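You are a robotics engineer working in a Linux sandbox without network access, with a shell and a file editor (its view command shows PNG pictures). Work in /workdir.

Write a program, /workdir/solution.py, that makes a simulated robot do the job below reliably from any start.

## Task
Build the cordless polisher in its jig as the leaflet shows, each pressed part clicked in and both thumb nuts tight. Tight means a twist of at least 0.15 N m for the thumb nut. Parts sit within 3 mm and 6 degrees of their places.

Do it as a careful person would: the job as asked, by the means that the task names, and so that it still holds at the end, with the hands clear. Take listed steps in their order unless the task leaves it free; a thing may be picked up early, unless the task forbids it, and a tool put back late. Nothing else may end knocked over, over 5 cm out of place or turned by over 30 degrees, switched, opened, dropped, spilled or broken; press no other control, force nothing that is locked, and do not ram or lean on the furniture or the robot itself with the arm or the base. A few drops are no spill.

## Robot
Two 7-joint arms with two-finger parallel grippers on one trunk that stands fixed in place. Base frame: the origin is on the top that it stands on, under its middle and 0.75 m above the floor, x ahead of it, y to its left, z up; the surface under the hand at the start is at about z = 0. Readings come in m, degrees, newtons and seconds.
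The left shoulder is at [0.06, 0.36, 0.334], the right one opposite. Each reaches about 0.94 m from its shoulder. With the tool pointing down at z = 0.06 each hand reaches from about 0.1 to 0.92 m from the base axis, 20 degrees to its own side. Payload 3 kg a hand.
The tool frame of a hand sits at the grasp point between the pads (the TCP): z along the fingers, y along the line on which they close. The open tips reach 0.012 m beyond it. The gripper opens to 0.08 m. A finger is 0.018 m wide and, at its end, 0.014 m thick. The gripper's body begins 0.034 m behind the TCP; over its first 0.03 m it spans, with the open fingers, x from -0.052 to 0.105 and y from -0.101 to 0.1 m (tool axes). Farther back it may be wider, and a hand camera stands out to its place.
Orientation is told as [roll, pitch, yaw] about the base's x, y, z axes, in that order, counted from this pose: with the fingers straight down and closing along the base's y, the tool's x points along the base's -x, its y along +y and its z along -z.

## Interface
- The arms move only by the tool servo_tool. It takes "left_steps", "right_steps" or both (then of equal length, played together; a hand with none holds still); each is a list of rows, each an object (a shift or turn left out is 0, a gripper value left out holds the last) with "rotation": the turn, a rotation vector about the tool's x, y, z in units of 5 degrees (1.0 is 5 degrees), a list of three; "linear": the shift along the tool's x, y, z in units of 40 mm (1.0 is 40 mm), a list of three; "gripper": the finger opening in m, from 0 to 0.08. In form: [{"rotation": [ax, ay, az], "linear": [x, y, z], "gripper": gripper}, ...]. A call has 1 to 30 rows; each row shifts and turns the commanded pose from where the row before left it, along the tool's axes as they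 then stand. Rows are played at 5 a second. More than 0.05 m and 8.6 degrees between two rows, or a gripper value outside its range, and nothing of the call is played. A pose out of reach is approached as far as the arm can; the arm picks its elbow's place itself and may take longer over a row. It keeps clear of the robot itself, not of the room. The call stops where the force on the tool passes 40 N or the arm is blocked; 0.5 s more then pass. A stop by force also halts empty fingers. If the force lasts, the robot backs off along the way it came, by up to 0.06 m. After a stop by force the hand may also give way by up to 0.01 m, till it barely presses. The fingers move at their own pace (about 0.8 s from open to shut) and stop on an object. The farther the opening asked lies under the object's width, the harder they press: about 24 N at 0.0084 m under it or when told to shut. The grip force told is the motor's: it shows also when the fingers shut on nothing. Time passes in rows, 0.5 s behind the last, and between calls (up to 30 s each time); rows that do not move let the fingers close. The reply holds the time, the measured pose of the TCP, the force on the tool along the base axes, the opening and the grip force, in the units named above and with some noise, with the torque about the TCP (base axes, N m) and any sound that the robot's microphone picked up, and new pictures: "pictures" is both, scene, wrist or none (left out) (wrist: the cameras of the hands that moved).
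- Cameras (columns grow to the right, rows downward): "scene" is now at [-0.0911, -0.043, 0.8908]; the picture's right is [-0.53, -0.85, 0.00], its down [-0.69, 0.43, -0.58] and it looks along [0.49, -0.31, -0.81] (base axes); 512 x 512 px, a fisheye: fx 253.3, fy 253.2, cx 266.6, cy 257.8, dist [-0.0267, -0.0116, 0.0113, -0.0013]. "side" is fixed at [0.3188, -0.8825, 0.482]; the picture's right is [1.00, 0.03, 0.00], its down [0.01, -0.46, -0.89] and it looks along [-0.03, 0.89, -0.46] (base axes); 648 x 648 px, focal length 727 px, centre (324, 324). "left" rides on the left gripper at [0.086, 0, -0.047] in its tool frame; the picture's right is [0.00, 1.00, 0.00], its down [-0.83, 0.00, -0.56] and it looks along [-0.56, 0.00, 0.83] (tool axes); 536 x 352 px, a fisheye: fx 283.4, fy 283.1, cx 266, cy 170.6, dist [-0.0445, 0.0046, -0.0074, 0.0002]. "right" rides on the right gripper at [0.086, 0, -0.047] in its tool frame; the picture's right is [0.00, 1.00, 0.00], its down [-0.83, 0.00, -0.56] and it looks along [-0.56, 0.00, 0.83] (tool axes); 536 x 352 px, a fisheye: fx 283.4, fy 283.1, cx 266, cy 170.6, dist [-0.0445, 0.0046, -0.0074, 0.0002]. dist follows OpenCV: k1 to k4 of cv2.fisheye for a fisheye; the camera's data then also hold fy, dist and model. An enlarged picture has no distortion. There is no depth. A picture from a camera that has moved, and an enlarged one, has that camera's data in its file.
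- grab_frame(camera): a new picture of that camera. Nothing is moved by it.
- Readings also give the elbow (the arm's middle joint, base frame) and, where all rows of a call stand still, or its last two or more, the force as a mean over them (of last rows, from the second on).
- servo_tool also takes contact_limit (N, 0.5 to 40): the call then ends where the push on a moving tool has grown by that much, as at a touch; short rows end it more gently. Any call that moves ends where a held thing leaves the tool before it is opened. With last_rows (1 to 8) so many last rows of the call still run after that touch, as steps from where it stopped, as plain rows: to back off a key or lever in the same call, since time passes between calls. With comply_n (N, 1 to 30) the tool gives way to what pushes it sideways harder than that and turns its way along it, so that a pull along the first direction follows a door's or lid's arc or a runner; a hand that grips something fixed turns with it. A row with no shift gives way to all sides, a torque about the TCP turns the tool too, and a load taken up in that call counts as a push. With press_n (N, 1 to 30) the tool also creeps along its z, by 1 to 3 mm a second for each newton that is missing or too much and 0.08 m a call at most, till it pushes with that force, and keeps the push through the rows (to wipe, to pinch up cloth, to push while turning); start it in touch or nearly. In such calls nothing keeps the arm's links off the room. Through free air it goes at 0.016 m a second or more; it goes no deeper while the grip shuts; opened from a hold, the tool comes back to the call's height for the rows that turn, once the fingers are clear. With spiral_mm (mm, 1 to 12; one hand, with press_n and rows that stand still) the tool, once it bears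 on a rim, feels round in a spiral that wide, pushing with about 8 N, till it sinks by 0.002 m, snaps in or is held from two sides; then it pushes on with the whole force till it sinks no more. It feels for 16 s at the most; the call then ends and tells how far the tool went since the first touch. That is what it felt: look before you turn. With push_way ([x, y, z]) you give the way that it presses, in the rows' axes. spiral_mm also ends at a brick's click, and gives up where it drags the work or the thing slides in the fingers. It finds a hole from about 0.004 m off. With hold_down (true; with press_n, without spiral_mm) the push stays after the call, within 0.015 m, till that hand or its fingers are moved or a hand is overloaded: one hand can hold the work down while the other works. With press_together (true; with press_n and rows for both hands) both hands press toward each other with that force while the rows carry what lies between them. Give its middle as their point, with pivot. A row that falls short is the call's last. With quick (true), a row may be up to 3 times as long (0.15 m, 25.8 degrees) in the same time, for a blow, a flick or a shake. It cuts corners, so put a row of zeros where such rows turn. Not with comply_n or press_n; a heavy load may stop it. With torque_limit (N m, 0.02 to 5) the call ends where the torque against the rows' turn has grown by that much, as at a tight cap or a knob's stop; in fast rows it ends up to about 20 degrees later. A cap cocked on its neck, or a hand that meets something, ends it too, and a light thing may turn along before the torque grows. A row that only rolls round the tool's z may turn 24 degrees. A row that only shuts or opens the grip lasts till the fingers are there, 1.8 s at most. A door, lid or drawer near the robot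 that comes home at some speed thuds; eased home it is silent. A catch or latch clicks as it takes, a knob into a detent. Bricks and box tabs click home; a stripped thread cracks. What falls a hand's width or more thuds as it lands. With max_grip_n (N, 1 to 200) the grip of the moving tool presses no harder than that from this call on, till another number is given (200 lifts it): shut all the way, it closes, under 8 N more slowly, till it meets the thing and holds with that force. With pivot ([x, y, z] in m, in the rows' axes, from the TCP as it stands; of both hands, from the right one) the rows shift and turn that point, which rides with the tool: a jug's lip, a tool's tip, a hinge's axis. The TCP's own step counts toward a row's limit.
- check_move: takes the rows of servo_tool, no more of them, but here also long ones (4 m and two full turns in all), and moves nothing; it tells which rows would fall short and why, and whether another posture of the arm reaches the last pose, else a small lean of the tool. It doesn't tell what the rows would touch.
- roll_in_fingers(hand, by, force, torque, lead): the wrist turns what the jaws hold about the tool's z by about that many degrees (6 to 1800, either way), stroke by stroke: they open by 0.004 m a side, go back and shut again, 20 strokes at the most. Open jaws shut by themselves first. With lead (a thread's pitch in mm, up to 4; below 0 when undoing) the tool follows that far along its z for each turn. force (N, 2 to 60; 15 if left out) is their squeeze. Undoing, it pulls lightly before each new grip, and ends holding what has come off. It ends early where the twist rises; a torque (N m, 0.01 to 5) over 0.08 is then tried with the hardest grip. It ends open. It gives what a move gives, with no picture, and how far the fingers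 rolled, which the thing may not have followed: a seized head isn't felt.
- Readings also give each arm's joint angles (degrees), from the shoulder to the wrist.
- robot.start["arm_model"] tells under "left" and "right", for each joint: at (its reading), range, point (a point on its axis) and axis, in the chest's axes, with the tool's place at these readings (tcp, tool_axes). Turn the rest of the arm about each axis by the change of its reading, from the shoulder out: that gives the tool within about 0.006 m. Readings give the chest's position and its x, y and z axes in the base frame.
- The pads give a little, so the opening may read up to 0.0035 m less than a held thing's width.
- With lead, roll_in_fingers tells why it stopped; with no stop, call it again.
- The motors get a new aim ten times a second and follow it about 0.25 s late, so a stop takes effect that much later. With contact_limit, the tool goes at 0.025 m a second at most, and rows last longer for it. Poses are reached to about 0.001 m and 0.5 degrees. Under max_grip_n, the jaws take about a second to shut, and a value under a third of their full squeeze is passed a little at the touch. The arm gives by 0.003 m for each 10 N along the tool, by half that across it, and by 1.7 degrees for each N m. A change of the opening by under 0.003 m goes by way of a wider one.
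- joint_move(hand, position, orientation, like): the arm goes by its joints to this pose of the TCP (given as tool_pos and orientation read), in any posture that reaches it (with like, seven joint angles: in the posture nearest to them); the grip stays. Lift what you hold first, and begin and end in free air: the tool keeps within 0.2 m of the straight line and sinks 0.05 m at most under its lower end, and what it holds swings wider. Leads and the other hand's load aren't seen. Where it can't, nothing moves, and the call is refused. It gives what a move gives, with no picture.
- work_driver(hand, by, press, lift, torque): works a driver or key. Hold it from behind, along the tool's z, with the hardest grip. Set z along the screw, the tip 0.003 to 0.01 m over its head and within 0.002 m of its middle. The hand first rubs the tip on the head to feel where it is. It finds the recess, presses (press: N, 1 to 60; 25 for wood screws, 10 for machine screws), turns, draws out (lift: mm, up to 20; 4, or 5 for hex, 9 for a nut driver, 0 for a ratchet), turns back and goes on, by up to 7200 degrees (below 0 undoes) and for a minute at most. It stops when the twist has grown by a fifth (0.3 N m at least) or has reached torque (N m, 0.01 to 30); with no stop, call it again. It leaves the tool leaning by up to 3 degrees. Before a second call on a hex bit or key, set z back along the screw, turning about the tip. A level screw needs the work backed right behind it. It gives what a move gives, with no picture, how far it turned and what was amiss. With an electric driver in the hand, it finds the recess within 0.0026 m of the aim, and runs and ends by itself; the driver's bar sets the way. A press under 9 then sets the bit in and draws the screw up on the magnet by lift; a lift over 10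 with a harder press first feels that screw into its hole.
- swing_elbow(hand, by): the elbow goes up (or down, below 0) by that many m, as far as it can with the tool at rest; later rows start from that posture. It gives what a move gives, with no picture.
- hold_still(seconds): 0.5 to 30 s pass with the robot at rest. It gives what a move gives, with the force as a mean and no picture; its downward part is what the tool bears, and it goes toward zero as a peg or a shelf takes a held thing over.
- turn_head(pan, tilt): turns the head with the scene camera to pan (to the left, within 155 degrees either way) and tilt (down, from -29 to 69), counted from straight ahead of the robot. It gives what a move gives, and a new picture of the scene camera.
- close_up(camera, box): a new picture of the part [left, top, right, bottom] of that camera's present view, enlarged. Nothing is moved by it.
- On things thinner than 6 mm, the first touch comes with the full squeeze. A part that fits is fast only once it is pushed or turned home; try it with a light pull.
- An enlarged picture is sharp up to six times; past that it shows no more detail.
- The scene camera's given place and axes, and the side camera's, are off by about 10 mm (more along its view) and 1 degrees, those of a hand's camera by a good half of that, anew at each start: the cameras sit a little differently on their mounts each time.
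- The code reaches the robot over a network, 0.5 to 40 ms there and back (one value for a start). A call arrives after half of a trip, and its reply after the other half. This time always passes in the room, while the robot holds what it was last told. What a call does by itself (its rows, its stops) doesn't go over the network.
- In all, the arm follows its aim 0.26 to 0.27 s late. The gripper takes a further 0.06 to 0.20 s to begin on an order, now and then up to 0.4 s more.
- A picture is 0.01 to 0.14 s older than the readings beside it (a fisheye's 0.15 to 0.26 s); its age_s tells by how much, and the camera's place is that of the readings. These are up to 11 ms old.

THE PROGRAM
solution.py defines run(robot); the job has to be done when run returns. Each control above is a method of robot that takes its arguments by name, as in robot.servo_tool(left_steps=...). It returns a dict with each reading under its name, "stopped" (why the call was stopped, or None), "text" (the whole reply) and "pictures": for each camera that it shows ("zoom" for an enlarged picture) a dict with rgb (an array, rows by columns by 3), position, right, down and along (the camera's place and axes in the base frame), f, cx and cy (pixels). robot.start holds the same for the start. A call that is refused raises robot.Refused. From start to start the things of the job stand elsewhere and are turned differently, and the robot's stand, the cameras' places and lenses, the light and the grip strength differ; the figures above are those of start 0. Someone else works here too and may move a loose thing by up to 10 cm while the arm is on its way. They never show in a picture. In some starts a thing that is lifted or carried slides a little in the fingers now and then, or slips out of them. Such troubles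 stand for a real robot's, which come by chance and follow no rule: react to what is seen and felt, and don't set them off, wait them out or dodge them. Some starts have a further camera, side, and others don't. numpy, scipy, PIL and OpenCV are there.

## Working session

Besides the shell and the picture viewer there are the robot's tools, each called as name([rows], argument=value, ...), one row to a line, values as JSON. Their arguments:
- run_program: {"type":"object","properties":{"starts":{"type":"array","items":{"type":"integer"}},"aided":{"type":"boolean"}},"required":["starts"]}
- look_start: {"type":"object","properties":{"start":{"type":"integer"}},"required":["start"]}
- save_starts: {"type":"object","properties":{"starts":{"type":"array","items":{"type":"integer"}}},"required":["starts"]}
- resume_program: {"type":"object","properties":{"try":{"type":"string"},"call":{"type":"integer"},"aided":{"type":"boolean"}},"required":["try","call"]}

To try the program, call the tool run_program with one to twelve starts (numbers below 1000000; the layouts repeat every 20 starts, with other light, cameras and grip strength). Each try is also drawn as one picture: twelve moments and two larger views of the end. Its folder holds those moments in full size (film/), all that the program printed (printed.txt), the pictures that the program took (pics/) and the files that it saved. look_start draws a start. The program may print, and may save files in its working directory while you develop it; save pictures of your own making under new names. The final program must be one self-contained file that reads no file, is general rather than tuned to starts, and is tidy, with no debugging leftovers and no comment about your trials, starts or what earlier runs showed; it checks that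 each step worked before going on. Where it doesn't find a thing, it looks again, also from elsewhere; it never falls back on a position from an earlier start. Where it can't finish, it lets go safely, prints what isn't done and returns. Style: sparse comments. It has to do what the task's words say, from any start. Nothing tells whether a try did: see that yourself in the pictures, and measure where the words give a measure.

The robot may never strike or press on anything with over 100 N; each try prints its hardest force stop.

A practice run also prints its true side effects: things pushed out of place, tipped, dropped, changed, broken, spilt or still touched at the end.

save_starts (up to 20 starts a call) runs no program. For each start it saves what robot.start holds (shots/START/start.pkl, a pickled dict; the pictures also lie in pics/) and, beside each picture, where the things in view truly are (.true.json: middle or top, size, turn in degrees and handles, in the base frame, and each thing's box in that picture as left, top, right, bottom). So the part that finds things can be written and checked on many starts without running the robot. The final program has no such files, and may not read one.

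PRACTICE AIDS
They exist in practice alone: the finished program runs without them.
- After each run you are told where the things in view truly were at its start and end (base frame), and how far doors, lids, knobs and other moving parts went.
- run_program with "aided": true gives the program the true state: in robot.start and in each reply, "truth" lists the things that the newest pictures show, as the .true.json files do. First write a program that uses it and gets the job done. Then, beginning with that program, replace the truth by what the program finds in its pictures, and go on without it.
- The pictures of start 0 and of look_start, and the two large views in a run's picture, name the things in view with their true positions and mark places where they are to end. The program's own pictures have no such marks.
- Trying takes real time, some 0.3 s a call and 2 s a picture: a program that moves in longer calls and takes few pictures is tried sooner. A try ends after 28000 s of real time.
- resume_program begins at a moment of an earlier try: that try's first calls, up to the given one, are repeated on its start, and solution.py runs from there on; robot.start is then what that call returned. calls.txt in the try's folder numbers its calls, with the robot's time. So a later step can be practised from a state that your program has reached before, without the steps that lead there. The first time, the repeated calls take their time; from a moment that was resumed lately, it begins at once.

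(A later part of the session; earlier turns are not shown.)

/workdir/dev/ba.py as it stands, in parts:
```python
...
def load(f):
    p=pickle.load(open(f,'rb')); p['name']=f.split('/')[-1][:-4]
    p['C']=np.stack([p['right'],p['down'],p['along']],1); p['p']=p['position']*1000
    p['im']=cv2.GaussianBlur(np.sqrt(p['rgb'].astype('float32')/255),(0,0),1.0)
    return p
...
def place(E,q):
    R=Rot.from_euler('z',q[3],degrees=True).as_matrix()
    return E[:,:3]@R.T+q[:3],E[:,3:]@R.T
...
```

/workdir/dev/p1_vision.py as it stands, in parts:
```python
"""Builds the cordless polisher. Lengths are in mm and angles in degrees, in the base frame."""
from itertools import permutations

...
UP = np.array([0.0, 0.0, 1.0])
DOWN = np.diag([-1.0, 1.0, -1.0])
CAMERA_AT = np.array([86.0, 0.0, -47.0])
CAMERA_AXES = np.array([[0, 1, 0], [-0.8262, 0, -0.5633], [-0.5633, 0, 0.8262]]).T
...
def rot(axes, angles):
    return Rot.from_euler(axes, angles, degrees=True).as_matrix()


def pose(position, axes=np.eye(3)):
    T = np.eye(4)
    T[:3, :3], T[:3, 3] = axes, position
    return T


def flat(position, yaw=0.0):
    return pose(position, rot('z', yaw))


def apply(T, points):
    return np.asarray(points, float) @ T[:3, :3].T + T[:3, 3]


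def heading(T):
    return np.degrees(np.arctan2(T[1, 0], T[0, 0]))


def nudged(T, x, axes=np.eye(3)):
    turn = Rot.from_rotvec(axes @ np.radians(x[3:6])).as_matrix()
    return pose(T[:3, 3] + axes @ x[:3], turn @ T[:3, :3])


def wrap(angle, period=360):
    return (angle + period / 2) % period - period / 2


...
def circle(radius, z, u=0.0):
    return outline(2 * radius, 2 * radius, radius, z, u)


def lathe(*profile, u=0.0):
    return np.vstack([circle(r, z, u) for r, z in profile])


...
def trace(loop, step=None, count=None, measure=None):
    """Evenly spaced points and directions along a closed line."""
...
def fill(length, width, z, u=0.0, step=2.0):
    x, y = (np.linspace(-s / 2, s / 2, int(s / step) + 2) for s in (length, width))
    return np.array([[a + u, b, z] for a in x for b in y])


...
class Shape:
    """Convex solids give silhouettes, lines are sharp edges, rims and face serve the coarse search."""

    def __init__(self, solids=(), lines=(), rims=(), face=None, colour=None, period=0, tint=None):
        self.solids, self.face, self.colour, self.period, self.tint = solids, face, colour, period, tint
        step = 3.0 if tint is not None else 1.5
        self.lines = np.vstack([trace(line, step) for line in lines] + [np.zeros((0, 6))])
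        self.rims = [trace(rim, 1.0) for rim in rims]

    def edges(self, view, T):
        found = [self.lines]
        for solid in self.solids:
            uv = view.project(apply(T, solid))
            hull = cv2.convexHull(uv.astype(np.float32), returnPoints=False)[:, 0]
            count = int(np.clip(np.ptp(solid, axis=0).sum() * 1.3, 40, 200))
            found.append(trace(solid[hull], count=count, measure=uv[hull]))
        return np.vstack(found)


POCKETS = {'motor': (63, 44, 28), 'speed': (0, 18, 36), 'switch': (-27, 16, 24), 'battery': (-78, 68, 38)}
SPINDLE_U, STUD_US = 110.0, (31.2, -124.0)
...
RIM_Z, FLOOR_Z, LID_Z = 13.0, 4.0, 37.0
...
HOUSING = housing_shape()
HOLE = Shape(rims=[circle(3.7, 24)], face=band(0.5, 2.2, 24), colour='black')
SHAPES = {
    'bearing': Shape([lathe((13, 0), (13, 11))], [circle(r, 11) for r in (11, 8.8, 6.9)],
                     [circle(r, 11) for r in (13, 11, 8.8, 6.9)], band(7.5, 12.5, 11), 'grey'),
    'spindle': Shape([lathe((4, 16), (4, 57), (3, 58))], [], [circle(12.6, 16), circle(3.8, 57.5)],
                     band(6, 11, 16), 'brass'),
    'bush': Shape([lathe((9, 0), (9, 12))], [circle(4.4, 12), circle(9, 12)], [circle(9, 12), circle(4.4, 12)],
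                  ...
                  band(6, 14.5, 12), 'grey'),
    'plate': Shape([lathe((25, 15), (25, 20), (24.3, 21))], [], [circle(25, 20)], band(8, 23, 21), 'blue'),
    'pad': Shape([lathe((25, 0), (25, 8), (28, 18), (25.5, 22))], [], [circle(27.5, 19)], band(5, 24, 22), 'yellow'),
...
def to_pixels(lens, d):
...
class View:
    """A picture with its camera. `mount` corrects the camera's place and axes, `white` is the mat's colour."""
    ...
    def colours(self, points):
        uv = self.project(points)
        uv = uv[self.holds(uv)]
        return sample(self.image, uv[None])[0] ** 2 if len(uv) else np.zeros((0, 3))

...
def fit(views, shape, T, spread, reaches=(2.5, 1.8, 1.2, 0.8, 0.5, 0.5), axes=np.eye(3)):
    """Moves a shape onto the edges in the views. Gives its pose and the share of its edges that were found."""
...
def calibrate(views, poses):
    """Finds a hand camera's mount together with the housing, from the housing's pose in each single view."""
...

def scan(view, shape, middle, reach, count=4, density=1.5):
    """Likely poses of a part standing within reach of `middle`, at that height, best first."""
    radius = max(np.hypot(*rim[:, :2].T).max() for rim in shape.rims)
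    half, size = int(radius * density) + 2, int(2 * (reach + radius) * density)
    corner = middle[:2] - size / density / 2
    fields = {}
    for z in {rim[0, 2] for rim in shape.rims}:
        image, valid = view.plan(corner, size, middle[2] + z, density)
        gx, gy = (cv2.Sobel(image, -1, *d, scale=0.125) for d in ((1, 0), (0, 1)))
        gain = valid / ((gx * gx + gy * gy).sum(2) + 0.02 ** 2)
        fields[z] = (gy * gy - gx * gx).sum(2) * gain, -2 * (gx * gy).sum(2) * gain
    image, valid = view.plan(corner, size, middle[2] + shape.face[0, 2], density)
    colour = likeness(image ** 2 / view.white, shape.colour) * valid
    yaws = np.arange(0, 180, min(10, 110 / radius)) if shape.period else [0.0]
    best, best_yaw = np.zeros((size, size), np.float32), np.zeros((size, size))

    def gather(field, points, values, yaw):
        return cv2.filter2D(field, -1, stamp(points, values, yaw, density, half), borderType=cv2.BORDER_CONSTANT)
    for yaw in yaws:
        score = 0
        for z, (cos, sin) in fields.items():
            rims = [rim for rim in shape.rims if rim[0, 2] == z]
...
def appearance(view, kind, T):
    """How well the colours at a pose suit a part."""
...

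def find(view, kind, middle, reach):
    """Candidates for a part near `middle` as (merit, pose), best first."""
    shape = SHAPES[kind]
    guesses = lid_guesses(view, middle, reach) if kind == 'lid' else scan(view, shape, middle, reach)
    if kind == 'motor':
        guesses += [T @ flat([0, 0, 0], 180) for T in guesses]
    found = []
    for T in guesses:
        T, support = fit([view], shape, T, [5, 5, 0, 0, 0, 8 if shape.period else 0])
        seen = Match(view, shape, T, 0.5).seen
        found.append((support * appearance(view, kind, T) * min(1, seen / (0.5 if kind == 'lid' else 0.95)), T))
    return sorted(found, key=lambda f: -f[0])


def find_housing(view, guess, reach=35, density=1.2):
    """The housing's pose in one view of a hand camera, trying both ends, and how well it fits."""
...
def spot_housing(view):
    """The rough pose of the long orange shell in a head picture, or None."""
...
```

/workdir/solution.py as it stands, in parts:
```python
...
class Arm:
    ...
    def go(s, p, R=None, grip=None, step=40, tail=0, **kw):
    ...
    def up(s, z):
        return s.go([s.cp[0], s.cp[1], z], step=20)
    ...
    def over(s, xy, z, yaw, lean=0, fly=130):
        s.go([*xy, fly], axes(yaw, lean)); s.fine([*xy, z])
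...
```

```bash
cd /workdir; cat > dev/p2_arm.py <<'E'


# ---------------------------------------------------------------- the arms

TIP = 12.2
HAND_BOXES = [(32, 32, 101), (52, 0, 35), (0, 105, 18)]  # behind, ahead, aside; all from 34 above the TCP


class Trouble(Exception):
    pass


def hand_pose(position, yaw, lean=0.0):
    return pose(position, rot('ZY', [yaw, lean]) @ DOWN)


def moved(T, shift):
    return pose(T[:3, 3] + shift, T[:3, :3])


def at_height(T, z):
    return moved(T, (z - T[2, 3]) * UP)


def clearance(tool, opening, points):
    """The least distance from the open hand, or from its way down, to any of the points."""
    x, y, z = apply(np.linalg.inv(tool), points).T
    y = abs(y)
    boxes = [(b, a, -w, w, -34) for b, a, w in HAND_BOXES]
    boxes += [(w, w, opening / 2, opening / 2 + t, end) for w, t, end in ((9, 15, TIP), (10, 20, -4), (11, 27, -16))]
    gaps = [np.linalg.norm(np.maximum([np.maximum(-behind - x, x - ahead), np.maximum(near - y, y - far), z - end], 0), axis=0)
            for behind, ahead, near, far, end in boxes]
    return float(np.min(gaps))


class Link:
    """The robot, its latest readings and the clicks that it has heard."""

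    def __init__(self, robot):
        self.robot, self.reply = robot, dict(robot.start)
        self.snaps = self.pops = 0

    def __call__(self, control, **arguments):
        DEV.count += 1  #DEV
        try:
            reply = getattr(self.robot, control)(**arguments)
        except self.robot.Refused as refusal:
            raise Trouble(f'{control} was refused: {refusal}')
        self.reply.update(reply)
        for line in reply['text'].splitlines():
            if line.startswith('heard'):
                self.snaps += line.count('snap')
                self.pops += line.count('pop')
                log('   ***', line)  #DEV
        DEV.note(self, control, arguments, reply)  #DEV
        return reply


class Arm:
    """Each arm works across the robot's middle, as neither can reach down beside its own foot."""

    def __init__(self, link, hand):
        self.link, self.hand = link, hand
        self.side = 1 if hand == 'right' else -1
        self.foot = np.array([60.0, -360.0 * self.side])
        self.lens = link.robot.start['pictures'][hand]
        self.mount, self.white, self.housing = np.zeros(6), None, None

    def reading(self, name):
        return np.array(self.link.reply[f'{self.hand}_{name}'], float)

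    @property
    def tool(self):
        return pose(self.reading('tool_pos') * 1000, rot('xyz', self.reading('orientation')) @ DOWN)

    @property
    def gap(self):
        return float(self.reading('finger_gap')) * 1000

    def unwound(self, yaw):
        return self.side * (wrap(self.side * yaw - 95) + 95)

    def angles(self, T):
        yaw, lean, roll = Rot.from_matrix(T[:3, :3] @ DOWN).as_euler('ZYX', degrees=True)
        return np.array([self.unwound(yaw), lean, roll])

    def bearing(self, point):
        """The direction from the arm's foot to a point, counted toward the far side."""
        return np.degrees(np.arctan2(self.side * (point[1] - self.foot[1]), point[0] - self.foot[0]))

    def rows(self, goals, step=40.0, turn=8.0):
        rows, T = [], self.tool
        for goal in goals:
            start, a, b = T[:3, 3], self.angles(T), self.angles(goal)
            count = int(np.ceil(max(np.linalg.norm(goal[:3, 3] - start) / step, np.linalg.norm(b - a) / turn, 1)))
            for k in np.arange(1, count + 1) / count:
                after = pose(start + k * (goal[:3, 3] - start), rot('ZYX', a + k * (b - a)) @ DOWN)
                change, T = np.linalg.inv(T) @ after, after
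                rows.append({'linear': (change[:3, 3] / 40).tolist(),
                             'rotation': (Rot.from_matrix(change[:3, :3]).as_rotvec(degrees=True) / 5).tolist()})
        return rows

    def plumb(self, drop, step):
        """Rows straight down (up below 0) that leave the rest of the commanded pose alone."""
        count = int(np.ceil(abs(drop) / step))
        return [{'linear': (-self.tool[2, :3] * drop / count / 40).tolist()} for _ in range(count)]

    def play(self, rows, **options):
        """Plays rows. True if a touch or a twist that was asked for ended them; other stops are trouble."""
        for i in range(0, len(rows), 30):
            stopped = self.link('servo_tool', **{f'{self.hand}_steps': rows[i:i + 30]}, **options)['stopped']
            if stopped and (not options or any(word in stopped for word in ('left the', 'slipped', 'blocked'))):
                raise Trouble(stopped)
            if stopped:
                return True
        return False

    def reaches(self, goals):
        return 'every row is in reach' in self.link('check_move', **{f'{self.hand}_steps': self.rows(goals, 120, 40)})['text']

    def move(self, *goals, step=40.0, opening=None, rest=0):
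        rows = self.rows(goals, step)
        if opening is not None:
            rows[0]['gripper'] = min(opening, 80) / 1000
        self.play(rows + [{}] * rest)
        if np.linalg.norm(self.tool[:3, 3] - goals[-1][:3, 3]) > 12:
            raise Trouble('the arm fell short')

    def settle(self, goal, points=((0, 0, TIP),), within=0.3):
        """Corrects the pose until the given points of the tool are over their places."""
        for tries_left in range(5, -1, -1):
            off = apply(goal, points) - apply(self.tool, points)
            if abs(off).max() > 8:
                raise Trouble('the arm fell short')
            if not tries_left or np.hypot(*off[:, :2].T).max() < within + 0.06 * (5 - tries_left):
                log('   settle', 5 - tries_left, off.ravel())  #DEV
                return
            self.play([{name: [0.7 * v for v in values] for name, values in row.items()} for row in self.rows([goal])])

    def descend(self, z, limit, step=1.5):
        """Goes straight down to a height. True if it met something on the way."""
        drop = self.tool[2, 3] - z
        return drop > 0.1 and self.play(self.plumb(drop, step), contact_limit=limit)

    def rise(self, z, gently=0.0):
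        height = z - self.tool[2, 3]
        if height > 1:
            gently = min(gently, height)
            self.play(self.plumb(-gently, 5) + self.plumb(gently - height, 30))

    def grip(self, opening):
        self.play([{'gripper': min(opening, 80) / 1000}])

    def holds(self, width):
        return abs(self.gap - width + 1) < 4 and self.reading('gripper_force') > 3

    def swing(self, T, like):
        self.link('joint_move', hand=self.hand, position=(T[:3, 3] / 1000).tolist(), like=like,
                  orientation=Rot.from_matrix(T[:3, :3] @ DOWN).as_euler('xyz', degrees=True).tolist())

    def come(self, z):
        """Goes over the work with the elbow up."""
        T = hand_pose([300, 130 * self.side, z], 90 * self.side)
        turn = self.bearing(T[:3, 3])
        self.swing(T, [turn, 5, 0, 122, 0, 53, turn - 90])

    def park(self):
        self.swing(hand_pose([200, -800 * self.side, 500], 0), [0, -36, -53, 111, -28, 92, -48])

    def picture(self, u, v, half):
        height, width = self.lens['rgb'].shape[:2]
        u, v = int(np.clip(u, half, width - half)), int(np.clip(v, half, height - half))
        reply = self.link('close_up', camera=self.hand, box=[u - half, v - half, u + half, v + half])
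        view = View(reply['pictures']['zoom'], self.tool[:3, 3], self.mount, self.white)
        DEV.keep(self, view)  #DEV
        return view

    def look(self, point, radius):
        """An enlarged picture of what lies within `radius` of a point."""
        d = apply(np.linalg.inv(self.tool @ nudged(pose(CAMERA_AT, CAMERA_AXES), self.mount, CAMERA_AXES)), point)
        return self.picture(*to_pixels(self.lens, d), int(np.clip(self.lens['f'] * radius / np.linalg.norm(d), 45, 140)))

    def look_around(self):
        return self.picture(self.lens['cx'], 0, 140)
E
cat > dev/p3_job.py <<'E'


# ---------------------------------------------------------------- the job

@dataclass
class Step:
    """Heights are those of the part's underside above the mat, except `tip`, which counts from that underside."""
    name: str
    kind: str
    u: float          # place along the housing
    seat: float
    entry: float      # where it would stand on the rim of its seat, or on its pin
    width: float      # between the fingers
    tip: float        # fingertips when it is held
    clicks: bool = False
    pin: Shape = None
    turns: tuple = (0, 180)   # hand's yaw against the housing when it is put in
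    offset: float = 0.0       # grip along the part
    leans: tuple = (0, -8, -16)

    @property
    def height(self):
        return max(solid[:, 2].max() for solid in SHAPES[self.kind].solids)


STEPS = [
    Step('ball bearing', 'bearing', SPINDLE_U, 4, 10, 26, 6, turns=(90, 270)),
    Step('geared spindle', 'spindle', SPINDLE_U, 4.3, 15, 8, 34, True),
    Step('spindle bush', 'bush', SPINDLE_U, 20.3, 62.3, 18, 3, pin=SPINDLE_PIN),
    Step('motor', 'motor', POCKETS['motor'][0], 4, 11, 28, 7, turns=(0,), offset=-11, leans=(-8, -16)),
    Step('switch', 'switch', POCKETS['switch'][0], 4, 11, 24, 11, True),
    Step('speed control', 'speed', POCKETS['speed'][0], 4, 11, 36, 12, True),
    Step('battery pack', 'battery', POCKETS['battery'][0], 4, 11, 38, 11),
    Step('top shell', 'lid', 0, RIM_Z, 41, 56, 9, leans=(0,)),
    Step('first thumb nut', 'nut', STUD_US[0], LID_Z, 47, 19.5, 3, pin=STUD_PIN),
    Step('second thumb nut', 'nut', STUD_US[1], LID_Z, 47, 19.5, 3, pin=STUD_PIN),
    Step('power button', 'button', POCKETS['switch'][0], 38, 47, 17, 3, True, STEM_PIN),
    Step('speed wheel', 'wheel', POCKETS['speed'][0], 38, 47, 16, 3, True, STEM_PIN),
    Step('balance ring', 'ring', SPINDLE_U, LID_Z, 62.3, 32, 3, pin=SPINDLE_PIN),
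    Step('backing plate', 'plate', SPINDLE_U, 50, 62.3, 50, 8, True, SPINDLE_PIN),
    Step('polishing pad', 'pad', SPINDLE_U, 71, 77, 56, 8, True, PLATE_PIN),
]
JIG = np.vstack([fill(274, 56, RIM_Z, step=4), fill(164, 78, 12, step=4), fill(298, 34, 12, step=4)]
                + [circle(3, 47, u) for u in STUD_US])
HOVER = 85.0
LIKELY = 0.55


def bulk(kind):
    """Points on the upper side of a part."""
    shape = SHAPES[kind]
    points = np.vstack([shape.face, *shape.solids] + [rim[::3, :3] for rim in shape.rims])
    return np.vstack([points, fill(274, 56, 24, step=5)]) if kind == 'lid' else points


class Job:
    def __init__(self, robot):
        self.link = Link(robot)
        self.arms = [Arm(self.link, hand) for hand in ('left', 'right')]
        self.arm = None
        self.sightings = {kind: [] for kind in SHAPES}
        self.fixtures = []
        self.done = []
        self.held = self.home = None

    @property
    def mat(self):
        return self.arm.housing[2, 3]

    def seat(self, step, turn=0):
        return self.arm.housing @ flat([step.u, 0, step.seat], turn)

    # -------------------------------------------------------- getting about

    def use(self, arm):
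        if arm is not self.arm:
            if self.arm:
                self.arm.rise(300)
                self.arm.park()
            self.arm = arm
            arm.come(330)
        elif abs(arm.reading('joint angles')[[2, 4]]).max() > 25:
            arm.rise(160)
            arm.come(200)

    def safe_height(self, below=TIP):
        tallest = max([60] + [step.seat + step.height for step in self.done])
        return 6 + tallest + 12 + below if self.arm.housing is None else self.mat + tallest + 12 + below

    def way_to(self, goal, below=TIP):
        z, here = self.safe_height(below), self.arm.tool
        way = [at_height(here, z)] * int(here[2, 3] < z - 3) + [at_height(goal, z)] * int(goal[2, 3] < z - 3)
        return way + [goal]

    # -------------------------------------------------------- finding things

    def begin(self):
        left, right = self.arms
        for arm in self.arms:
            arm.rise(420)
        right.park()
        guess = self.first_glance()
        for arm in self.arms:
            self.use(arm)
            self.measure_housing(guess)
            guess = arm.housing
            for u in (60, 190, 320):
                self.survey(u, 0, SHAPES)

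    def first_glance(self):
        for pan, tilt in ((0, 67), (-30, 60), (30, 60), (0, 50)):
            guess = spot_housing(View(self.link('turn_head', pan=pan, tilt=tilt)['pictures']['scene']))
            if guess is not None:
                return guess
        raise Trouble('the lower shell was not found')

    def outward(self, housing):
        """The housing's middle, with x along it toward this arm's side."""
        return housing @ flat([0, 0, 0], 0 if housing[1, 0] * self.arm.side > 0 else 180)

    def measure_housing(self, guess):
        arm, views, poses = self.arm, [], []
        stations = [(60, -90, 0), (-60, 0, -22), (60, 0, 15), (-60, 90, 0)]
        for i, (u, turn, lean) in enumerate(stations + [(0, turn + 20, lean) for _, turn, lean in stations]):
            line = self.outward(guess)
            target = apply(line, [u, 0, 12])
            axes = hand_pose(target, heading(line) + turn * arm.side, lean)[:3, :3]
            goal = pose(target - axes @ (CAMERA_AT + 185 * CAMERA_AXES[:, 2]), axes)
            if not arm.reaches([goal]):
                continue
            arm.move(goal, rest=2)
            tag('cal')  #DEV
            view = arm.look(target, 78)
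            T, support = find_housing(view, guess)
            log('cal view', desc(T), round(support, 2))  #DEV
            if support > 0.4:
                views.append(view)
                poses.append(T)
                guess = T
            if len(views) >= 4:
                mount, housing, supports = calibrate(views, poses)
                log('CAL', arm.hand, mount, desc(housing), np.array(supports))  #DEV
                if min(supports) > 0.4:
                    beside = np.vstack([fill(200, 6, 0, step=4) + [0, v, 0] for v in (-50, 50)])
                    arm.white = np.median(np.vstack([view.colours(apply(housing, beside)) for view in views]), 0)
                    arm.mount, arm.housing = mount, housing
                    return
                del views[np.argmin(supports)], poses[np.argmin(supports)]
        raise Trouble(f'the {arm.hand} camera could not measure the lower shell')

    def survey(self, u, v, kinds):
        """Looks out along the mat from a place given against the housing."""
        line = self.outward(self.arm.housing)
        goal = hand_pose(apply(line, [u, v, 185]), heading(line))
        if self.arm.reaches([goal]):
            self.arm.move(goal, rest=2)
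            self.search_here(kinds)

    def search_here(self, kinds, floors=None):
        tag('survey')  #DEV
        view = self.arm.look_around()
        origin, ahead = view.camera[:3, 3], -self.arm.tool[:3, 0] * [1, 1, 0]
        for kind in kinds:
            for floor in floors or [self.mat]:
                middle = origin * [1, 1, 0] + ahead * 0.55 * origin[2] + floor * UP
                for merit, T in find(view, kind, middle, 0.7 * origin[2]):
                    self.remember(kind, merit, T)

    def remember(self, kind, merit, T):
        if merit < LIKELY or any(np.hypot(*(T - self.seat(step))[:2, 3]) < 12 for step in self.done):
            return
        known = self.sightings[kind]
        same = [k for k in known if np.hypot(*(k[1] - T)[:2, 3]) < 12]
        if all(merit > k[0] for k in same):
            self.forget(kind, T)
            self.sightings[kind] = sorted(self.sightings[kind] + [(merit, T)], key=lambda k: -k[0])

    def forget(self, kind, T):
        self.sightings[kind] = [k for k in self.sightings[kind] if np.hypot(*(k[1] - T)[:2, 3]) >= 12]

    def wanted(self, kind):
        return [T for _, T in self.sightings[kind][:sum(s.kind == kind and s not in self.done for s in STEPS)]]

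    def locate(self, step):
        """Where the part was last seen; failing that, it is looked for from here and then all over."""
        if not self.sightings[step.kind]:
            self.arm.move(at_height(self.arm.tool, 200), rest=2)
            self.search_here([step.kind], [self.mat, 0])
        for arm in sorted(self.arms, key=lambda arm: arm is not self.arm):
            for u, v in ((60, 0), (190, 0), (320, 0), (400, 0), (130, 70), (260, 70), (260, -60), (130, -60)):
                if not self.sightings[step.kind]:
                    self.use(arm)
                    self.survey(u, v * arm.side, [step.kind])
        if not self.sightings[step.kind]:
            raise Trouble(f'the {step.name} was not found')
        return min(self.wanted(step.kind), key=lambda T: np.linalg.norm((T - self.seat(step))[:2, 3]))

    def inspect(self, step, T):
        """A close look at a loose part. Gives its exact pose, or None if it is not there."""
        shape, radius = SHAPES[step.kind], np.hypot(*bulk(step.kind)[:, :2].T).max()
        tag('inspect', step.kind)  #DEV
        view = self.arm.look(T[:3, 3] + step.height / 2 * UP, min(radius, 60) + step.height / 3 + 12)
        found = find(view, step.kind, T[:3, 3], 15, T)
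        log('   inspect', [(round(m, 2), desc(T)) for m, T in found[:1]], [round(m, 2) for m, T in found[1:3]])  #DEV
        self.forget(step.kind, T)
        if not found or found[0][0] < LIKELY:
            return None
        self.sightings[step.kind].insert(0, (1.0, found[0][1]))
        return found[0][1]

    # -------------------------------------------------------- picking up

    def obstacles(self, T):
        points = [apply(self.arm.housing, JIG)] + self.fixtures
        points += [apply(self.seat(step), bulk(step.kind)) for step in self.done]
        points += [apply(other, bulk(kind)) for kind in SHAPES for other in self.wanted(kind)
                   if np.hypot(*(other - T)[:2, 3]) > 12]
        points = np.vstack(points)
        return points[np.hypot(*(points - T[:3, 3])[:, :2].T) < 150]

    def placing_turn(self, step):
        arm, along = self.arm, heading(self.arm.housing)
        if step.kind == 'nut':
            return self.stroke_start(step) - along
        return min(step.turns, key=lambda turn: abs(arm.side * arm.unwound(along + turn) - 120))

    def grasp(self, step, T, yaw, lean):
        height = step.tip + TIP * np.cos(np.radians(lean)) + 9 * abs(np.sin(np.radians(lean)))
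        return hand_pose(apply(T, [step.offset, 0, height]), yaw, lean)

    def plan(self, step, T):
        """The best grasp that is free and in reach, as (yaw, lean, opening), or None."""
        arm, points, options = self.arm, self.obstacles(T), []
        period = SHAPES[step.kind].period
        yaws = heading(T) + self.placing_turn(step) + np.arange(0, 360, period) if period else np.arange(0, 360, 15)
        for yaw, lean, spare in product(yaws, step.leans, (14, 8)):
            tool = self.grasp(step, T, yaw, lean)
            room = clearance(tool, step.width + spare, points)
            twist = arm.side * arm.unwound(yaw) - arm.bearing(T[:3, 3])
            outreach = apply(tool, [[105, 0, -40], [0, 101, -40], [0, -101, -40]])[:, 0].max() - arm.housing[0, 3]
            if room > 1 and -105 < twist < 195:
                cost = max(0, 7 - room) + abs(lean) / 4 + abs(twist - 50) / 50 + (14 - spare) / 3 + max(0, outreach - 110) / 20
                options.append((cost, yaw, lean, step.width + spare))
        for margin in (3, 0):
            tried = set()
            for _, yaw, lean, opening in sorted(options):
                if (yaw, lean) not in tried and len(tried) < 30:
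                    tried.add((yaw, lean))
                    tool = self.grasp(step, T, yaw, lean)
                    about = [moved(tool, margin * np.array(d)) for d in ((-1, 1, -0.5), (-1, -1, -0.5))]
                    if arm.reaches(self.way_to(moved(tool, HOVER * UP)) + [tool] + about):
                        log('   plan', round(arm.unwound(yaw), 1), lean, opening, 'margin', margin, 'tried', len(tried), 'room %.1f' % clearance(tool, opening, points))  #DEV
                        return yaw, lean, opening
        return None

    def approach(self, step):
        """Brings a hand over the part. Gives the part's pose, the grasp and the opening."""
        for _ in range(6):
            T = self.locate(step)
            for arm in sorted(self.arms, key=lambda a: -np.linalg.norm(T[:2, 3] - a.foot) - 150 * (a is self.arm)):
                self.use(arm)
                choice = self.plan(step, T)
                if choice:
                    break
            else:
                raise Trouble(f'the {step.name} cannot be reached')
            yaw, lean, opening = choice
            arm.move(*self.way_to(moved(self.grasp(step, T, yaw, lean), HOVER * UP)), opening=opening, rest=2)
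            seen = self.inspect(step, T)
            if seen is None:
                continue
            period = SHAPES[step.kind].period
            turned = wrap(heading(seen) - heading(T), period) if period else 0
            if np.linalg.norm((seen - T)[:3, 3]) < 4 and abs(turned) < 5:
                seen = flat(seen[:3, 3], heading(T) + turned)
                return seen, self.grasp(step, seen, yaw + turned, lean), opening
        raise Trouble(f'the {step.name} was not where it had been seen')

    def pick(self, step):
        T, tool, opening = self.approach(step)
        arm = self.arm
        above = moved(tool, (min(step.height - step.tip, 14) + 3) * UP)
        arm.move(above, step=25)
        arm.settle(above, within=0.6)
        if arm.descend(tool[2, 3], 5, 4) and arm.tool[2, 3] > tool[2, 3] + 2:
            raise Trouble(f'the fingers met something on their way to the {step.name}')
        arm.grip(0)
        log('   grip', (arm.tool - tool)[:3, 3], 'gap %.1f' % arm.gap, arm.reading('gripper_force'))  #DEV
        self.forget(step.kind, T)
        if not arm.holds(step.width):
            arm.grip(opening)
            raise Trouble(f'the fingers did not close on the {step.name}')
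        if SHAPES[step.kind].period < 360:
            T = flat(T[:3, 3], arm.angles(tool)[0] - self.placing_turn(step))
        else:
            T = flat(T[:3, 3], heading(T) + wrap(arm.angles(arm.tool)[0] - arm.angles(tool)[0]))
        self.held, self.home = np.linalg.inv(arm.tool) @ T, arm.tool
        self.held[1, 3] = 0
        if step.kind == 'spindle':
            self.fixtures.append(apply(T, circle(12, 10)))
        arm.rise(self.safe_height(tool[2, 3] - T[2, 3]), gently=15)

    # -------------------------------------------------------- putting in

    def check_hold(self, step):
        """Looks how the part sits between the fingers."""
        arm = self.arm
        if not arm.holds(step.width):
            raise Trouble(f'the {step.name} is no longer held properly')
        tag('hold', step.kind, self.held)  #DEV
        view = arm.picture(arm.lens['cx'], 400, 115)
        T, support = fit([view], SHAPES[step.kind], view.tool @ self.held, [2, 0.3, 2, 0.3, 3, 0.5], axes=view.tool[:3, :3])
        D = np.linalg.inv(view.tool) @ T  #DEV
        log('   hold', round(support, 2), (D - self.held)[:3, 3], Rot.from_matrix(D[:3, :3] @ self.held[:3, :3].T).as_rotvec(degrees=True), DEV.truth(step, arm.tool @ self.held))  #DEV

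    def aim(self, step):
        """Looks where exactly the part has to go."""
        arm, seat = self.arm, self.seat(step, self.placing_turn(step))
        if step.pin:
            foot = at_height(seat, self.mat)
            tag('pin', step.kind, foot)  #DEV
            T, support = fit([arm.look(foot[:3, 3] + (step.entry - 5) * UP, 25)], step.pin, foot, [2, 2, 0, 0, 0, 0])
            log('   pin', round(support, 2), (T - foot)[:3, 3], T[:2, 3])  #DEV
            return moved(seat, (T - foot)[:3, 3]) if support > 0.5 else seat
        if step.kind != 'lid':
            tag('seat', step.kind, arm.housing)  #DEV
            self.refit(arm.look(seat[:3, 3], 50))
        return self.seat(step, self.placing_turn(step))

    def refit(self, view):
        T, support = fit([view], HOUSING, self.arm.housing, [1, 1, 0, 0, 0, 0.1], (1.2, 0.8, 0.5, 0.5))
        log('   housing', round(support, 2), desc(T))  #DEV
        if support > 0.3:
            self.arm.housing = T

    def insert(self, step):
        arm, below = self.arm, np.linalg.norm(self.held[:3, 3])
        hand = np.linalg.inv(self.held)
        goal = self.seat(step, self.placing_turn(step)) @ hand
        arm.move(*self.way_to(at_height(goal, max(self.mat + step.entry + HOVER, self.safe_height(below))), below), rest=2)
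        self.check_hold(step)
        goal = self.aim(step) @ hand

        def level(height):
            return goal[2, 3] + height - step.seat

        def height():
            return arm.tool[2, 3] - level(0)
        above = at_height(goal, level(step.entry + 3.5))
        arm.move(above, step=25)
        arm.settle(above, apply(self.held, [[u, 0, 0] for u in ((110, -124) if step.kind == 'lid' else (0,))]))
        lowest = max(step.seat - 2.5, RIM_Z + 0.8 - step.tip)
        inside = max(step.entry - 4, lowest)
        arm.descend(level(inside), 4)
        log('   entry %.1f' % (height() - step.entry), arm.reading('force'))  #DEV
        if height() > inside + 1.5:
            arm.play([{}] * 5, press_n=6, spiral_mm=3)
            log('   SPIRAL %.1f' % (height() - step.entry), (arm.tool - goal)[:2, 3])  #DEV
        if height() > step.entry - 2:
            raise Trouble(f'the {step.name} did not go in')
        if step.kind != 'nut':
            arm.descend(level(max(step.seat + 4, lowest)), 6, 3)
            arm.descend(level(lowest), 8)
        log('   seat %.1f' % (height() - step.seat), arm.reading('force'), (arm.tool - goal)[:2, 3])  #DEV
        return height() - step.seat

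    def release(self, step):
        self.arm.grip(step.width + 9)
        self.held = None
        self.arm.rise(self.mat + step.seat + step.height + TIP + 8, gently=10)

    def tamp(self, step, limits=(6, 14, 22), until=lambda: True):
        """Presses a part home with the closed fingertips. Gives how high it then stands over its seat."""
        arm, top = self.arm, self.seat(step)[:3, 3] + (step.height + TIP) * UP
        goal = hand_pose(top + 8 * UP, heading(arm.housing) + 90 * round((arm.angles(arm.tool)[0] - heading(arm.housing)) / 90))
        if np.linalg.norm((arm.tool - goal)[:2, 3]) > 20:
            arm.move(*self.way_to(goal), opening=0)
        else:
            arm.move(goal, opening=0, rest=3)
        for limit in limits:
            arm.descend(top[2] - 5, limit)
            proud = arm.tool[2, 3] - top[2]
            log('   tamp', step.kind, limit, '%.1f' % proud, arm.reading('force'))  #DEV
            if proud < 0.8 and until():
                break
        arm.rise(goal[2, 3])
        return proud

    def confirm(self, step):
        """Looks whether the part sits in its place."""
        arm, seat = self.arm, self.seat(step)
        goal = moved(arm.tool, (seat[:3, 3] + (step.height + HOVER) * UP - arm.tool[:3, 3]))
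        arm.move(*self.way_to(goal), opening=50, rest=2)
        tag('placed', step.kind, seat)  #DEV
        view = arm.look(seat[:3, 3] + step.height / 2 * UP, 65 if step.kind in ('lid', 'battery') else 45)
        T, support = fit([view], SHAPES[step.kind], seat, [1, 1, 1, 0, 0, 0.5 * bool(SHAPES[step.kind].period)])
        log('   placed', round(support, 2), (T - seat)[:3, 3], '%.2f' % wrap(heading(T) - heading(seat)), 'app %.2f' % appearance(view, step.kind, T))  #DEV
        if step.kind == 'battery':
            self.refit(view)

    # -------------------------------------------------------- thumb nuts

    def stroke_start(self, step):
        arm = self.arm
        return arm.side * arm.bearing(self.seat(step)[:3, 3]) + (190 if arm.side > 0 else 100)

    def regrip(self, step, stud, yaw, tip, opening):
        """Lets go of the nut, turns back clear of the stems beside it and takes hold again."""
        arm = self.arm
        back = yaw - arm.angles(arm.tool)[0]
        arm.play([{'gripper': (step.width + 6.5) / 1000}, {}] + arm.plumb(arm.tool[2, 3] - self.mat - 62, 10) + roll(-back))
        goal = hand_pose(np.r_[stud, self.mat + tip + TIP], yaw)
        arm.play(arm.rows([goal]) + [{}, {'gripper': opening / 1000}])

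    def screw(self, step):
        arm, stud, start = self.arm, self.arm.tool[:2, 3], self.stroke_start(step)
        arm.play([{}] * 4, press_n=4, comply_n=2)
        for _ in range(3):
            for stroke in range(10):
                if stroke:
                    self.regrip(step, stud, start, 42, step.width - 5)
                stopped = arm.play(roll(280, 0.8 if stroke else 1.2), torque_limit=0.1)
                log('   stroke', stroke, stopped, arm.tool[:3, 3], round(arm.angles(arm.tool)[0]), 'gap %.1f' % arm.gap, arm.reading('gripper_force'), DEV.truth(step, self.seat(step)))  #DEV
                if stopped:
                    break
            self.regrip(step, stud, heading(self.outward(arm.housing)) + 30, 39.5, 0)
            reply = self.link('roll_in_fingers', hand=arm.hand, by=120, force=24, torque=0.22, lead=1.0)
            log('   roll', reply['stopped'], [l for l in reply['text'].splitlines() if 'rolled' in l or 'stopped' in l])  #DEV
            if 'rose to the torque' in reply['text']:
                return
            self.regrip(step, stud, start, 42, step.width - 5)
        raise Trouble(f'the {step.name} did not get tight')

    # -------------------------------------------------------- the steps

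    def missing_clicks(self):
        return sum(step.clicks for step in self.done) - self.link.snaps + self.link.pops

    def tops(self):
        """The uppermost part of each stack that has a click in it."""
        stacks = [[s for s in self.done if s.u == u and s.clicks] for u in (SPINDLE_U, 0, -27)]
        return [stack[-1] for stack in stacks if stack]

    def build(self, step):
        self.pick(step)
        proud = self.insert(step)
        if step.kind == 'nut':
            self.screw(step)
        self.release(step)
        self.done.append(step)
        if step.kind != 'nut' and (proud > 1 or step.clicks and self.missing_clicks() > 0):
            self.tamp(step, until=lambda: not step.clicks or self.missing_clicks() <= 0)
        self.confirm(step)
        for top in self.tops():
            if self.missing_clicks() > 0:
                self.tamp(top, (6, 14), lambda: self.missing_clicks() <= 0)
        log('   missing clicks', self.missing_clicks())  #DEV

    def recover(self, step):
        """Frees the hand: a part that it still holds goes back to where it came from."""
        arm = self.arm
        if self.held is not None and arm.gap > 3 and arm.reading('gripper_force') > 3:
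            below = np.linalg.norm(self.held[:3, 3]) + 10
            arm.rise(self.safe_height(below), gently=20)
            arm.move(*self.way_to(moved(self.home, 20 * UP), below))
            arm.descend(self.home[2, 3] - 3, 4, 3)
            self.remember(step.kind, 1.0, flat(apply(arm.tool, self.held[:3, 3]), heading(arm.tool @ self.held)))
        self.held = None
        arm.grip(max(arm.gap + 6, step.width + 9))
        arm.rise(self.safe_height(), gently=20)

    def run(self):
        if not DEV.restore(self):  #DEV
          self.begin()
        for step in STEPS:
            if step in self.done: continue  #DEV
            DEV.save(self, step)  #DEV
            for tries_left in (3, 2, 1, 0):
                try:
                    self.build(step)
                    break
                except Trouble as trouble:
                    print(f'{step.name}: {trouble}')
                    self.recover(step)
                    if not tries_left or step in self.done:
                        raise


def roll(angle, lead=0.0):
    """Rows that turn the tool clockwise about its own axis while it advances by `lead`."""
    count = int(np.ceil(abs(angle) / 23.9))
    return [{'rotation': [0, 0, angle / count / 5], 'linear': [0, 0, lead / count / 40]} for _ in range(count)]


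def run(robot):
    job = Job(robot)
    try:
        job.run()
    except Trouble as trouble:
        print('Stopped:', trouble)
        print('Not done:', ', '.join(step.name for step in STEPS if step not in job.done))
    if job.arm:
        job.arm.rise(250)
E
cat > dev/p0_dev.py <<'E'

import pickle, base64, time as _time
np.set_printoptions(suppress=True, precision=2, linewidth=220)
class DEV:
    count = 0; t = 0; label = None; things = None; state = None; n = 0
    @classmethod
    def note(c, link, control, args, reply):
        c.t = reply.get('t', c.t)
        if reply.get('truth'): c.things = reply['truth']
        s = reply.get('stopped')
        if s and 'as much as was asked' not in s and 'torque' not in s: log('   STOP', control, s[:260])
    @classmethod
    def keep(c, arm, view):
        lens = {k: v for k, v in view.lens.items() if k != 'rgb'}
        with open('views.pkl', 'ab') as f:
            pickle.dump(dict(call=c.count, tag=c.label, hand=arm.hand, lens=lens, tcp=arm.tool[:3, 3], mount=arm.mount, white=arm.white, housing=arm.housing, gap=arm.gap, truth=c.things, jpg=cv2.imencode('.png', view.lens['rgb'])[1]), f)
    @classmethod
    def truth(c, step, T):
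        th = c.things
        while isinstance(th, dict): th = th.get('things') or next(iter(th.values()), None)
        if not th: return ''
        th = [t for t in th if t['name'] in step.name]
        if not th: return ''
        mid = apply(T, [5 * (step.kind == 'motor'), 0, step.height / 2])
        t = min(th, key=lambda t: np.linalg.norm(np.array(t['centre']) * 1000 - mid))
        return f"TRUE-off {np.array(t['centre']) * 1000 - mid} yaw {t.get('yaw')} tilt {t.get('tilt')}"
    @classmethod
    def save(c, job, step):
        log('==', step.name, 'call', c.count)
        if step is STEPS[0] or step.kind == 'lid':
            log('   seen', {k: [(round(m, 2), T[:2, 3].round().astype(int).tolist()) for m, T in v] for k, v in job.sightings.items()})
        with open('states.pkl', 'ab') as f:
            pickle.dump((c.count, dict(arms=[(a.mount, a.white, a.housing) for a in job.arms], arm=job.arms.index(job.arm), done=len(job.done), snaps=job.link.snaps, pops=job.link.pops, count=c.count,
                  rest={k: v for k, v in vars(job).items() if k not in ('link', 'arms', 'arm', 'done')})), f)
    @classmethod
    def restore(c, job):
        if not c.state: return False
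        s = pickle.loads(base64.b64decode(c.state))
        for a, (m, w, h), lens in zip(job.arms, s['arms'], s['lenses']): a.mount, a.white, a.housing, a.lens = m, w, h, dict(lens, rgb=np.zeros((352, 536, 1)))
        job.arm = job.arms[s['arm']]; job.done = STEPS[:s['done']]; job.link.snaps, job.link.pops, c.count = s['snaps'], s['pops'], s['count']
        vars(job).update(s['rest'])
        return True
def log(*a): print(f'{DEV.t:4.0f}', *a, flush=True)
def tag(*a): DEV.label = a
def desc(T): return f"{T[:3,3]} {heading(T):.2f}"
E
cat > dev/build.py <<'E'
"""build.py dev|final [run_dir step_index]"""
import sys,re,pickle,base64,json
D='/workdir/dev/'
src=''.join(open(D+f).read() for f in ('p1_vision.py','p2_arm.py','p3_job.py'))
if sys.argv[1]=='final':
    src=''.join(l for l in src.splitlines(True) if '#DEV' not in l).replace('          self.begin()','        self.begin()')
else:
    src+=open(D+'p0_dev.py').read()
    if len(sys.argv)>2:
        run=sys.argv[2]; S=[]
        with open(run+'/states.pkl','rb') as f:
            while True:
                try: S.append(pickle.load(f))
                except EOFError: break
        call,s=[x for x in S if x[1]['done']==int(sys.argv[3])][0]
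        import glob
        st=run.split('_start')[1].strip('/'); first=sorted(glob.glob(f'/workdir/runs/*_start{st}/pics/000_left.json'))[-1]
        s['lenses']=[json.load(open(first.replace('left',h))) for h in ('left','right')]
        src+=f'DEV.state = {base64.b64encode(pickle.dumps(s))!r}\n'
        src=src.replace("link.robot.start['pictures'][hand]","None")
        print('resume at call',call)
open('/workdir/solution.py','w').write(src)
open('/workdir/dev/sol.py','w').write(src)
compile(src,'solution.py','exec')
E
python - <<'E'
import re
p='/workdir/dev/p1_vision.py'; s=open(p).read()
s=s.replace("from itertools import permutations","from dataclasses import dataclass\nfrom itertools import permutations, product")
s=s.replace("""colour=None, period=0, tint=None):
        self.solids,""","""colour=None, period=0, tint=None, pin=False):
        self.pin = pin
        self.solids,""")
s=s.replace("""            found.append(trace(solid[hull], count=count, measure=uv[hull]))
""","""            edges = trace(solid[hull], count=count, measure=uv[hull])
            found.append(edges[edges[:, 2] > solid[0, 2] + 0.1] if self.pin else edges)
""")
s=s.replace("""HOLE = Shape(""","""SPINDLE_PIN = Shape([lathe((4, 50), (4, 61.3), (3, 62.3))], pin=True)
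STUD_PIN = Shape([lathe((3, 38), (3, 46), (2, 47))], pin=True)
STEM_PIN = Shape([lathe((2.8, 38), (2.8, 46.3), (2.1, 47))], pin=True)
PLATE_PIN = Shape([lathe((25, 65), (25, 70), (24.3, 71))])
HOLE = Shape(""")
s=s.replace("""def scan(view, shape, middle, reach, count=4, density=1.5):""","def scan(view, shape, middle, reach, count=4):")
s=s.replace("""    half, size = int(radius * density) + 2""","""    density = 1.5 if radius < 20 or reach < 50 else 1.0
    half, size = int(radius * density) + 2""")
s=s.replace("min(10, 110 / radius)","min(10, 150 / radius / density)")
s=s.replace('''def find(view, kind, middle, reach):''','''def find(view, kind, middle, reach, expected=None):''')
s=s.replace('''    found = []
    for T in guesses:
        T, support''','''    found = []
    for T in guesses + ([] if expected is None else [expected]):
        T, support''')
s=s.replace("'plate': Shape([lathe((25, 15), (25, 20), (24.3, 21))]","'plate': Shape([lathe((25, 15), (25, 20), (24.3, 21)), lathe((4, 21), (4, 26), (3, 27))]")
open(p,'w').write(s)
p='/workdir/dev/p3_job.py'; s=open(p).read()
s=s.replace("@dataclass\n","@dataclass(eq=False)\n")
open(p,'w').write(s)
E
python dev/build.py dev; python -c "
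import sys; sys.path.insert(0,'/workdir'); import solution as s
for st in s.STEPS: print(st.name, st.height, len(s.bulk(st.kind)))"; cat runs/020_start0/pics/000_left.json
```

```text
ball bearing 11.0 260
geared spindle 58.0 263
spindle bush 12.0 204
motor 22.0 313
switch 43.0 590
speed control 43.0 666
battery pack 20.0 561
top shell 24.0 1202
first thumb nut 12.0 255
second thumb nut 12.0 255
power button 12.0 245
speed wheel 11.0 244
balance ring 12.0 219
backing plate 27.0 436
polishing pad 22.0 338
{"position": [0.3694, 0.2706, 0.3988], "right": [0.0003, 1.0, -0.0008], "down": [0.8262, 0.0002, 0.5633], "along": [0.5633, -0.0008, -0.8262], "f": 283.4, "cx": 266.0, "cy": 170.6, "fy": 283.1, "dist": [-0.0445, 0.0046, -0.0074, 0.0002], "model": "fisheye", "age_s": 0.23}
```

```bash
cd /workdir; cat > dev/ed.py <<'E'
class Ed:
    def __init__(s,f): s.p='/workdir/dev/'+f; s.s=open(s.p).read()
    def r(s,a,b,n=1):
        assert s.s.count(a)>=1,('missing',a[:80]); assert n==0 or s.s.count(a)==n,('count',s.s.count(a),a[:80])
        s.s=s.s.replace(a,b); return s
    def between(s,a,b,new):
        i=s.s.index(a); j=s.s.index(b,i+1); s.s=s.s[:i]+new+s.s[j:]; return s
    def w(s): open(s.p,'w').write(s.s)
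E
python - <<'E'
import sys; sys.path.insert(0,'/workdir/dev'); from ed import Ed
e=Ed('p3_job.py')
e.r("self.seat(step, self.placing_turn(step))","self.seat(step)",0)
e.r("""    def seat(self, step, turn=0):
        return self.arm.housing @ flat([step.u, 0, step.seat], turn)""","""    def seat(self, step):
        return self.arm.housing @ flat([step.u, 0, step.seat])""")
e.between("        if SHAPES[step.kind].period < 360:","        self.held, self.home","        T = flat(T[:3, 3], arm.angles(arm.tool)[0] - self.placing_turn(step))\n")
e.r("LID_Z, 47, 19.5, 3, pin=STUD_PIN)","LID_Z, 47, 19.5, 3, pin=STUD_PIN, leans=(0,))",2)
e.r("""        arm, top = self.arm, self.seat(step)[:3, 3] + (step.height + TIP) * UP
""","""        arm, top = self.arm, apply(self.seat(step), [70 * (step.kind == 'lid'), 0, step.height + TIP])
        opening = 10 if step.kind in ('bush', 'ring') else 0
""")
e.r("opening=0)","opening=opening)").r("opening=0, rest=3","opening=opening, rest=3")
e.r("arm, stud, start = self.arm, self.arm.tool[:2, 3], self.stroke_start(step)","arm, stud, start = self.arm, (self.arm.tool @ self.held)[:2, 3], self.stroke_start(step)")
e.w()
E
python dev/build.py dev
```

```text
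(no output)
```

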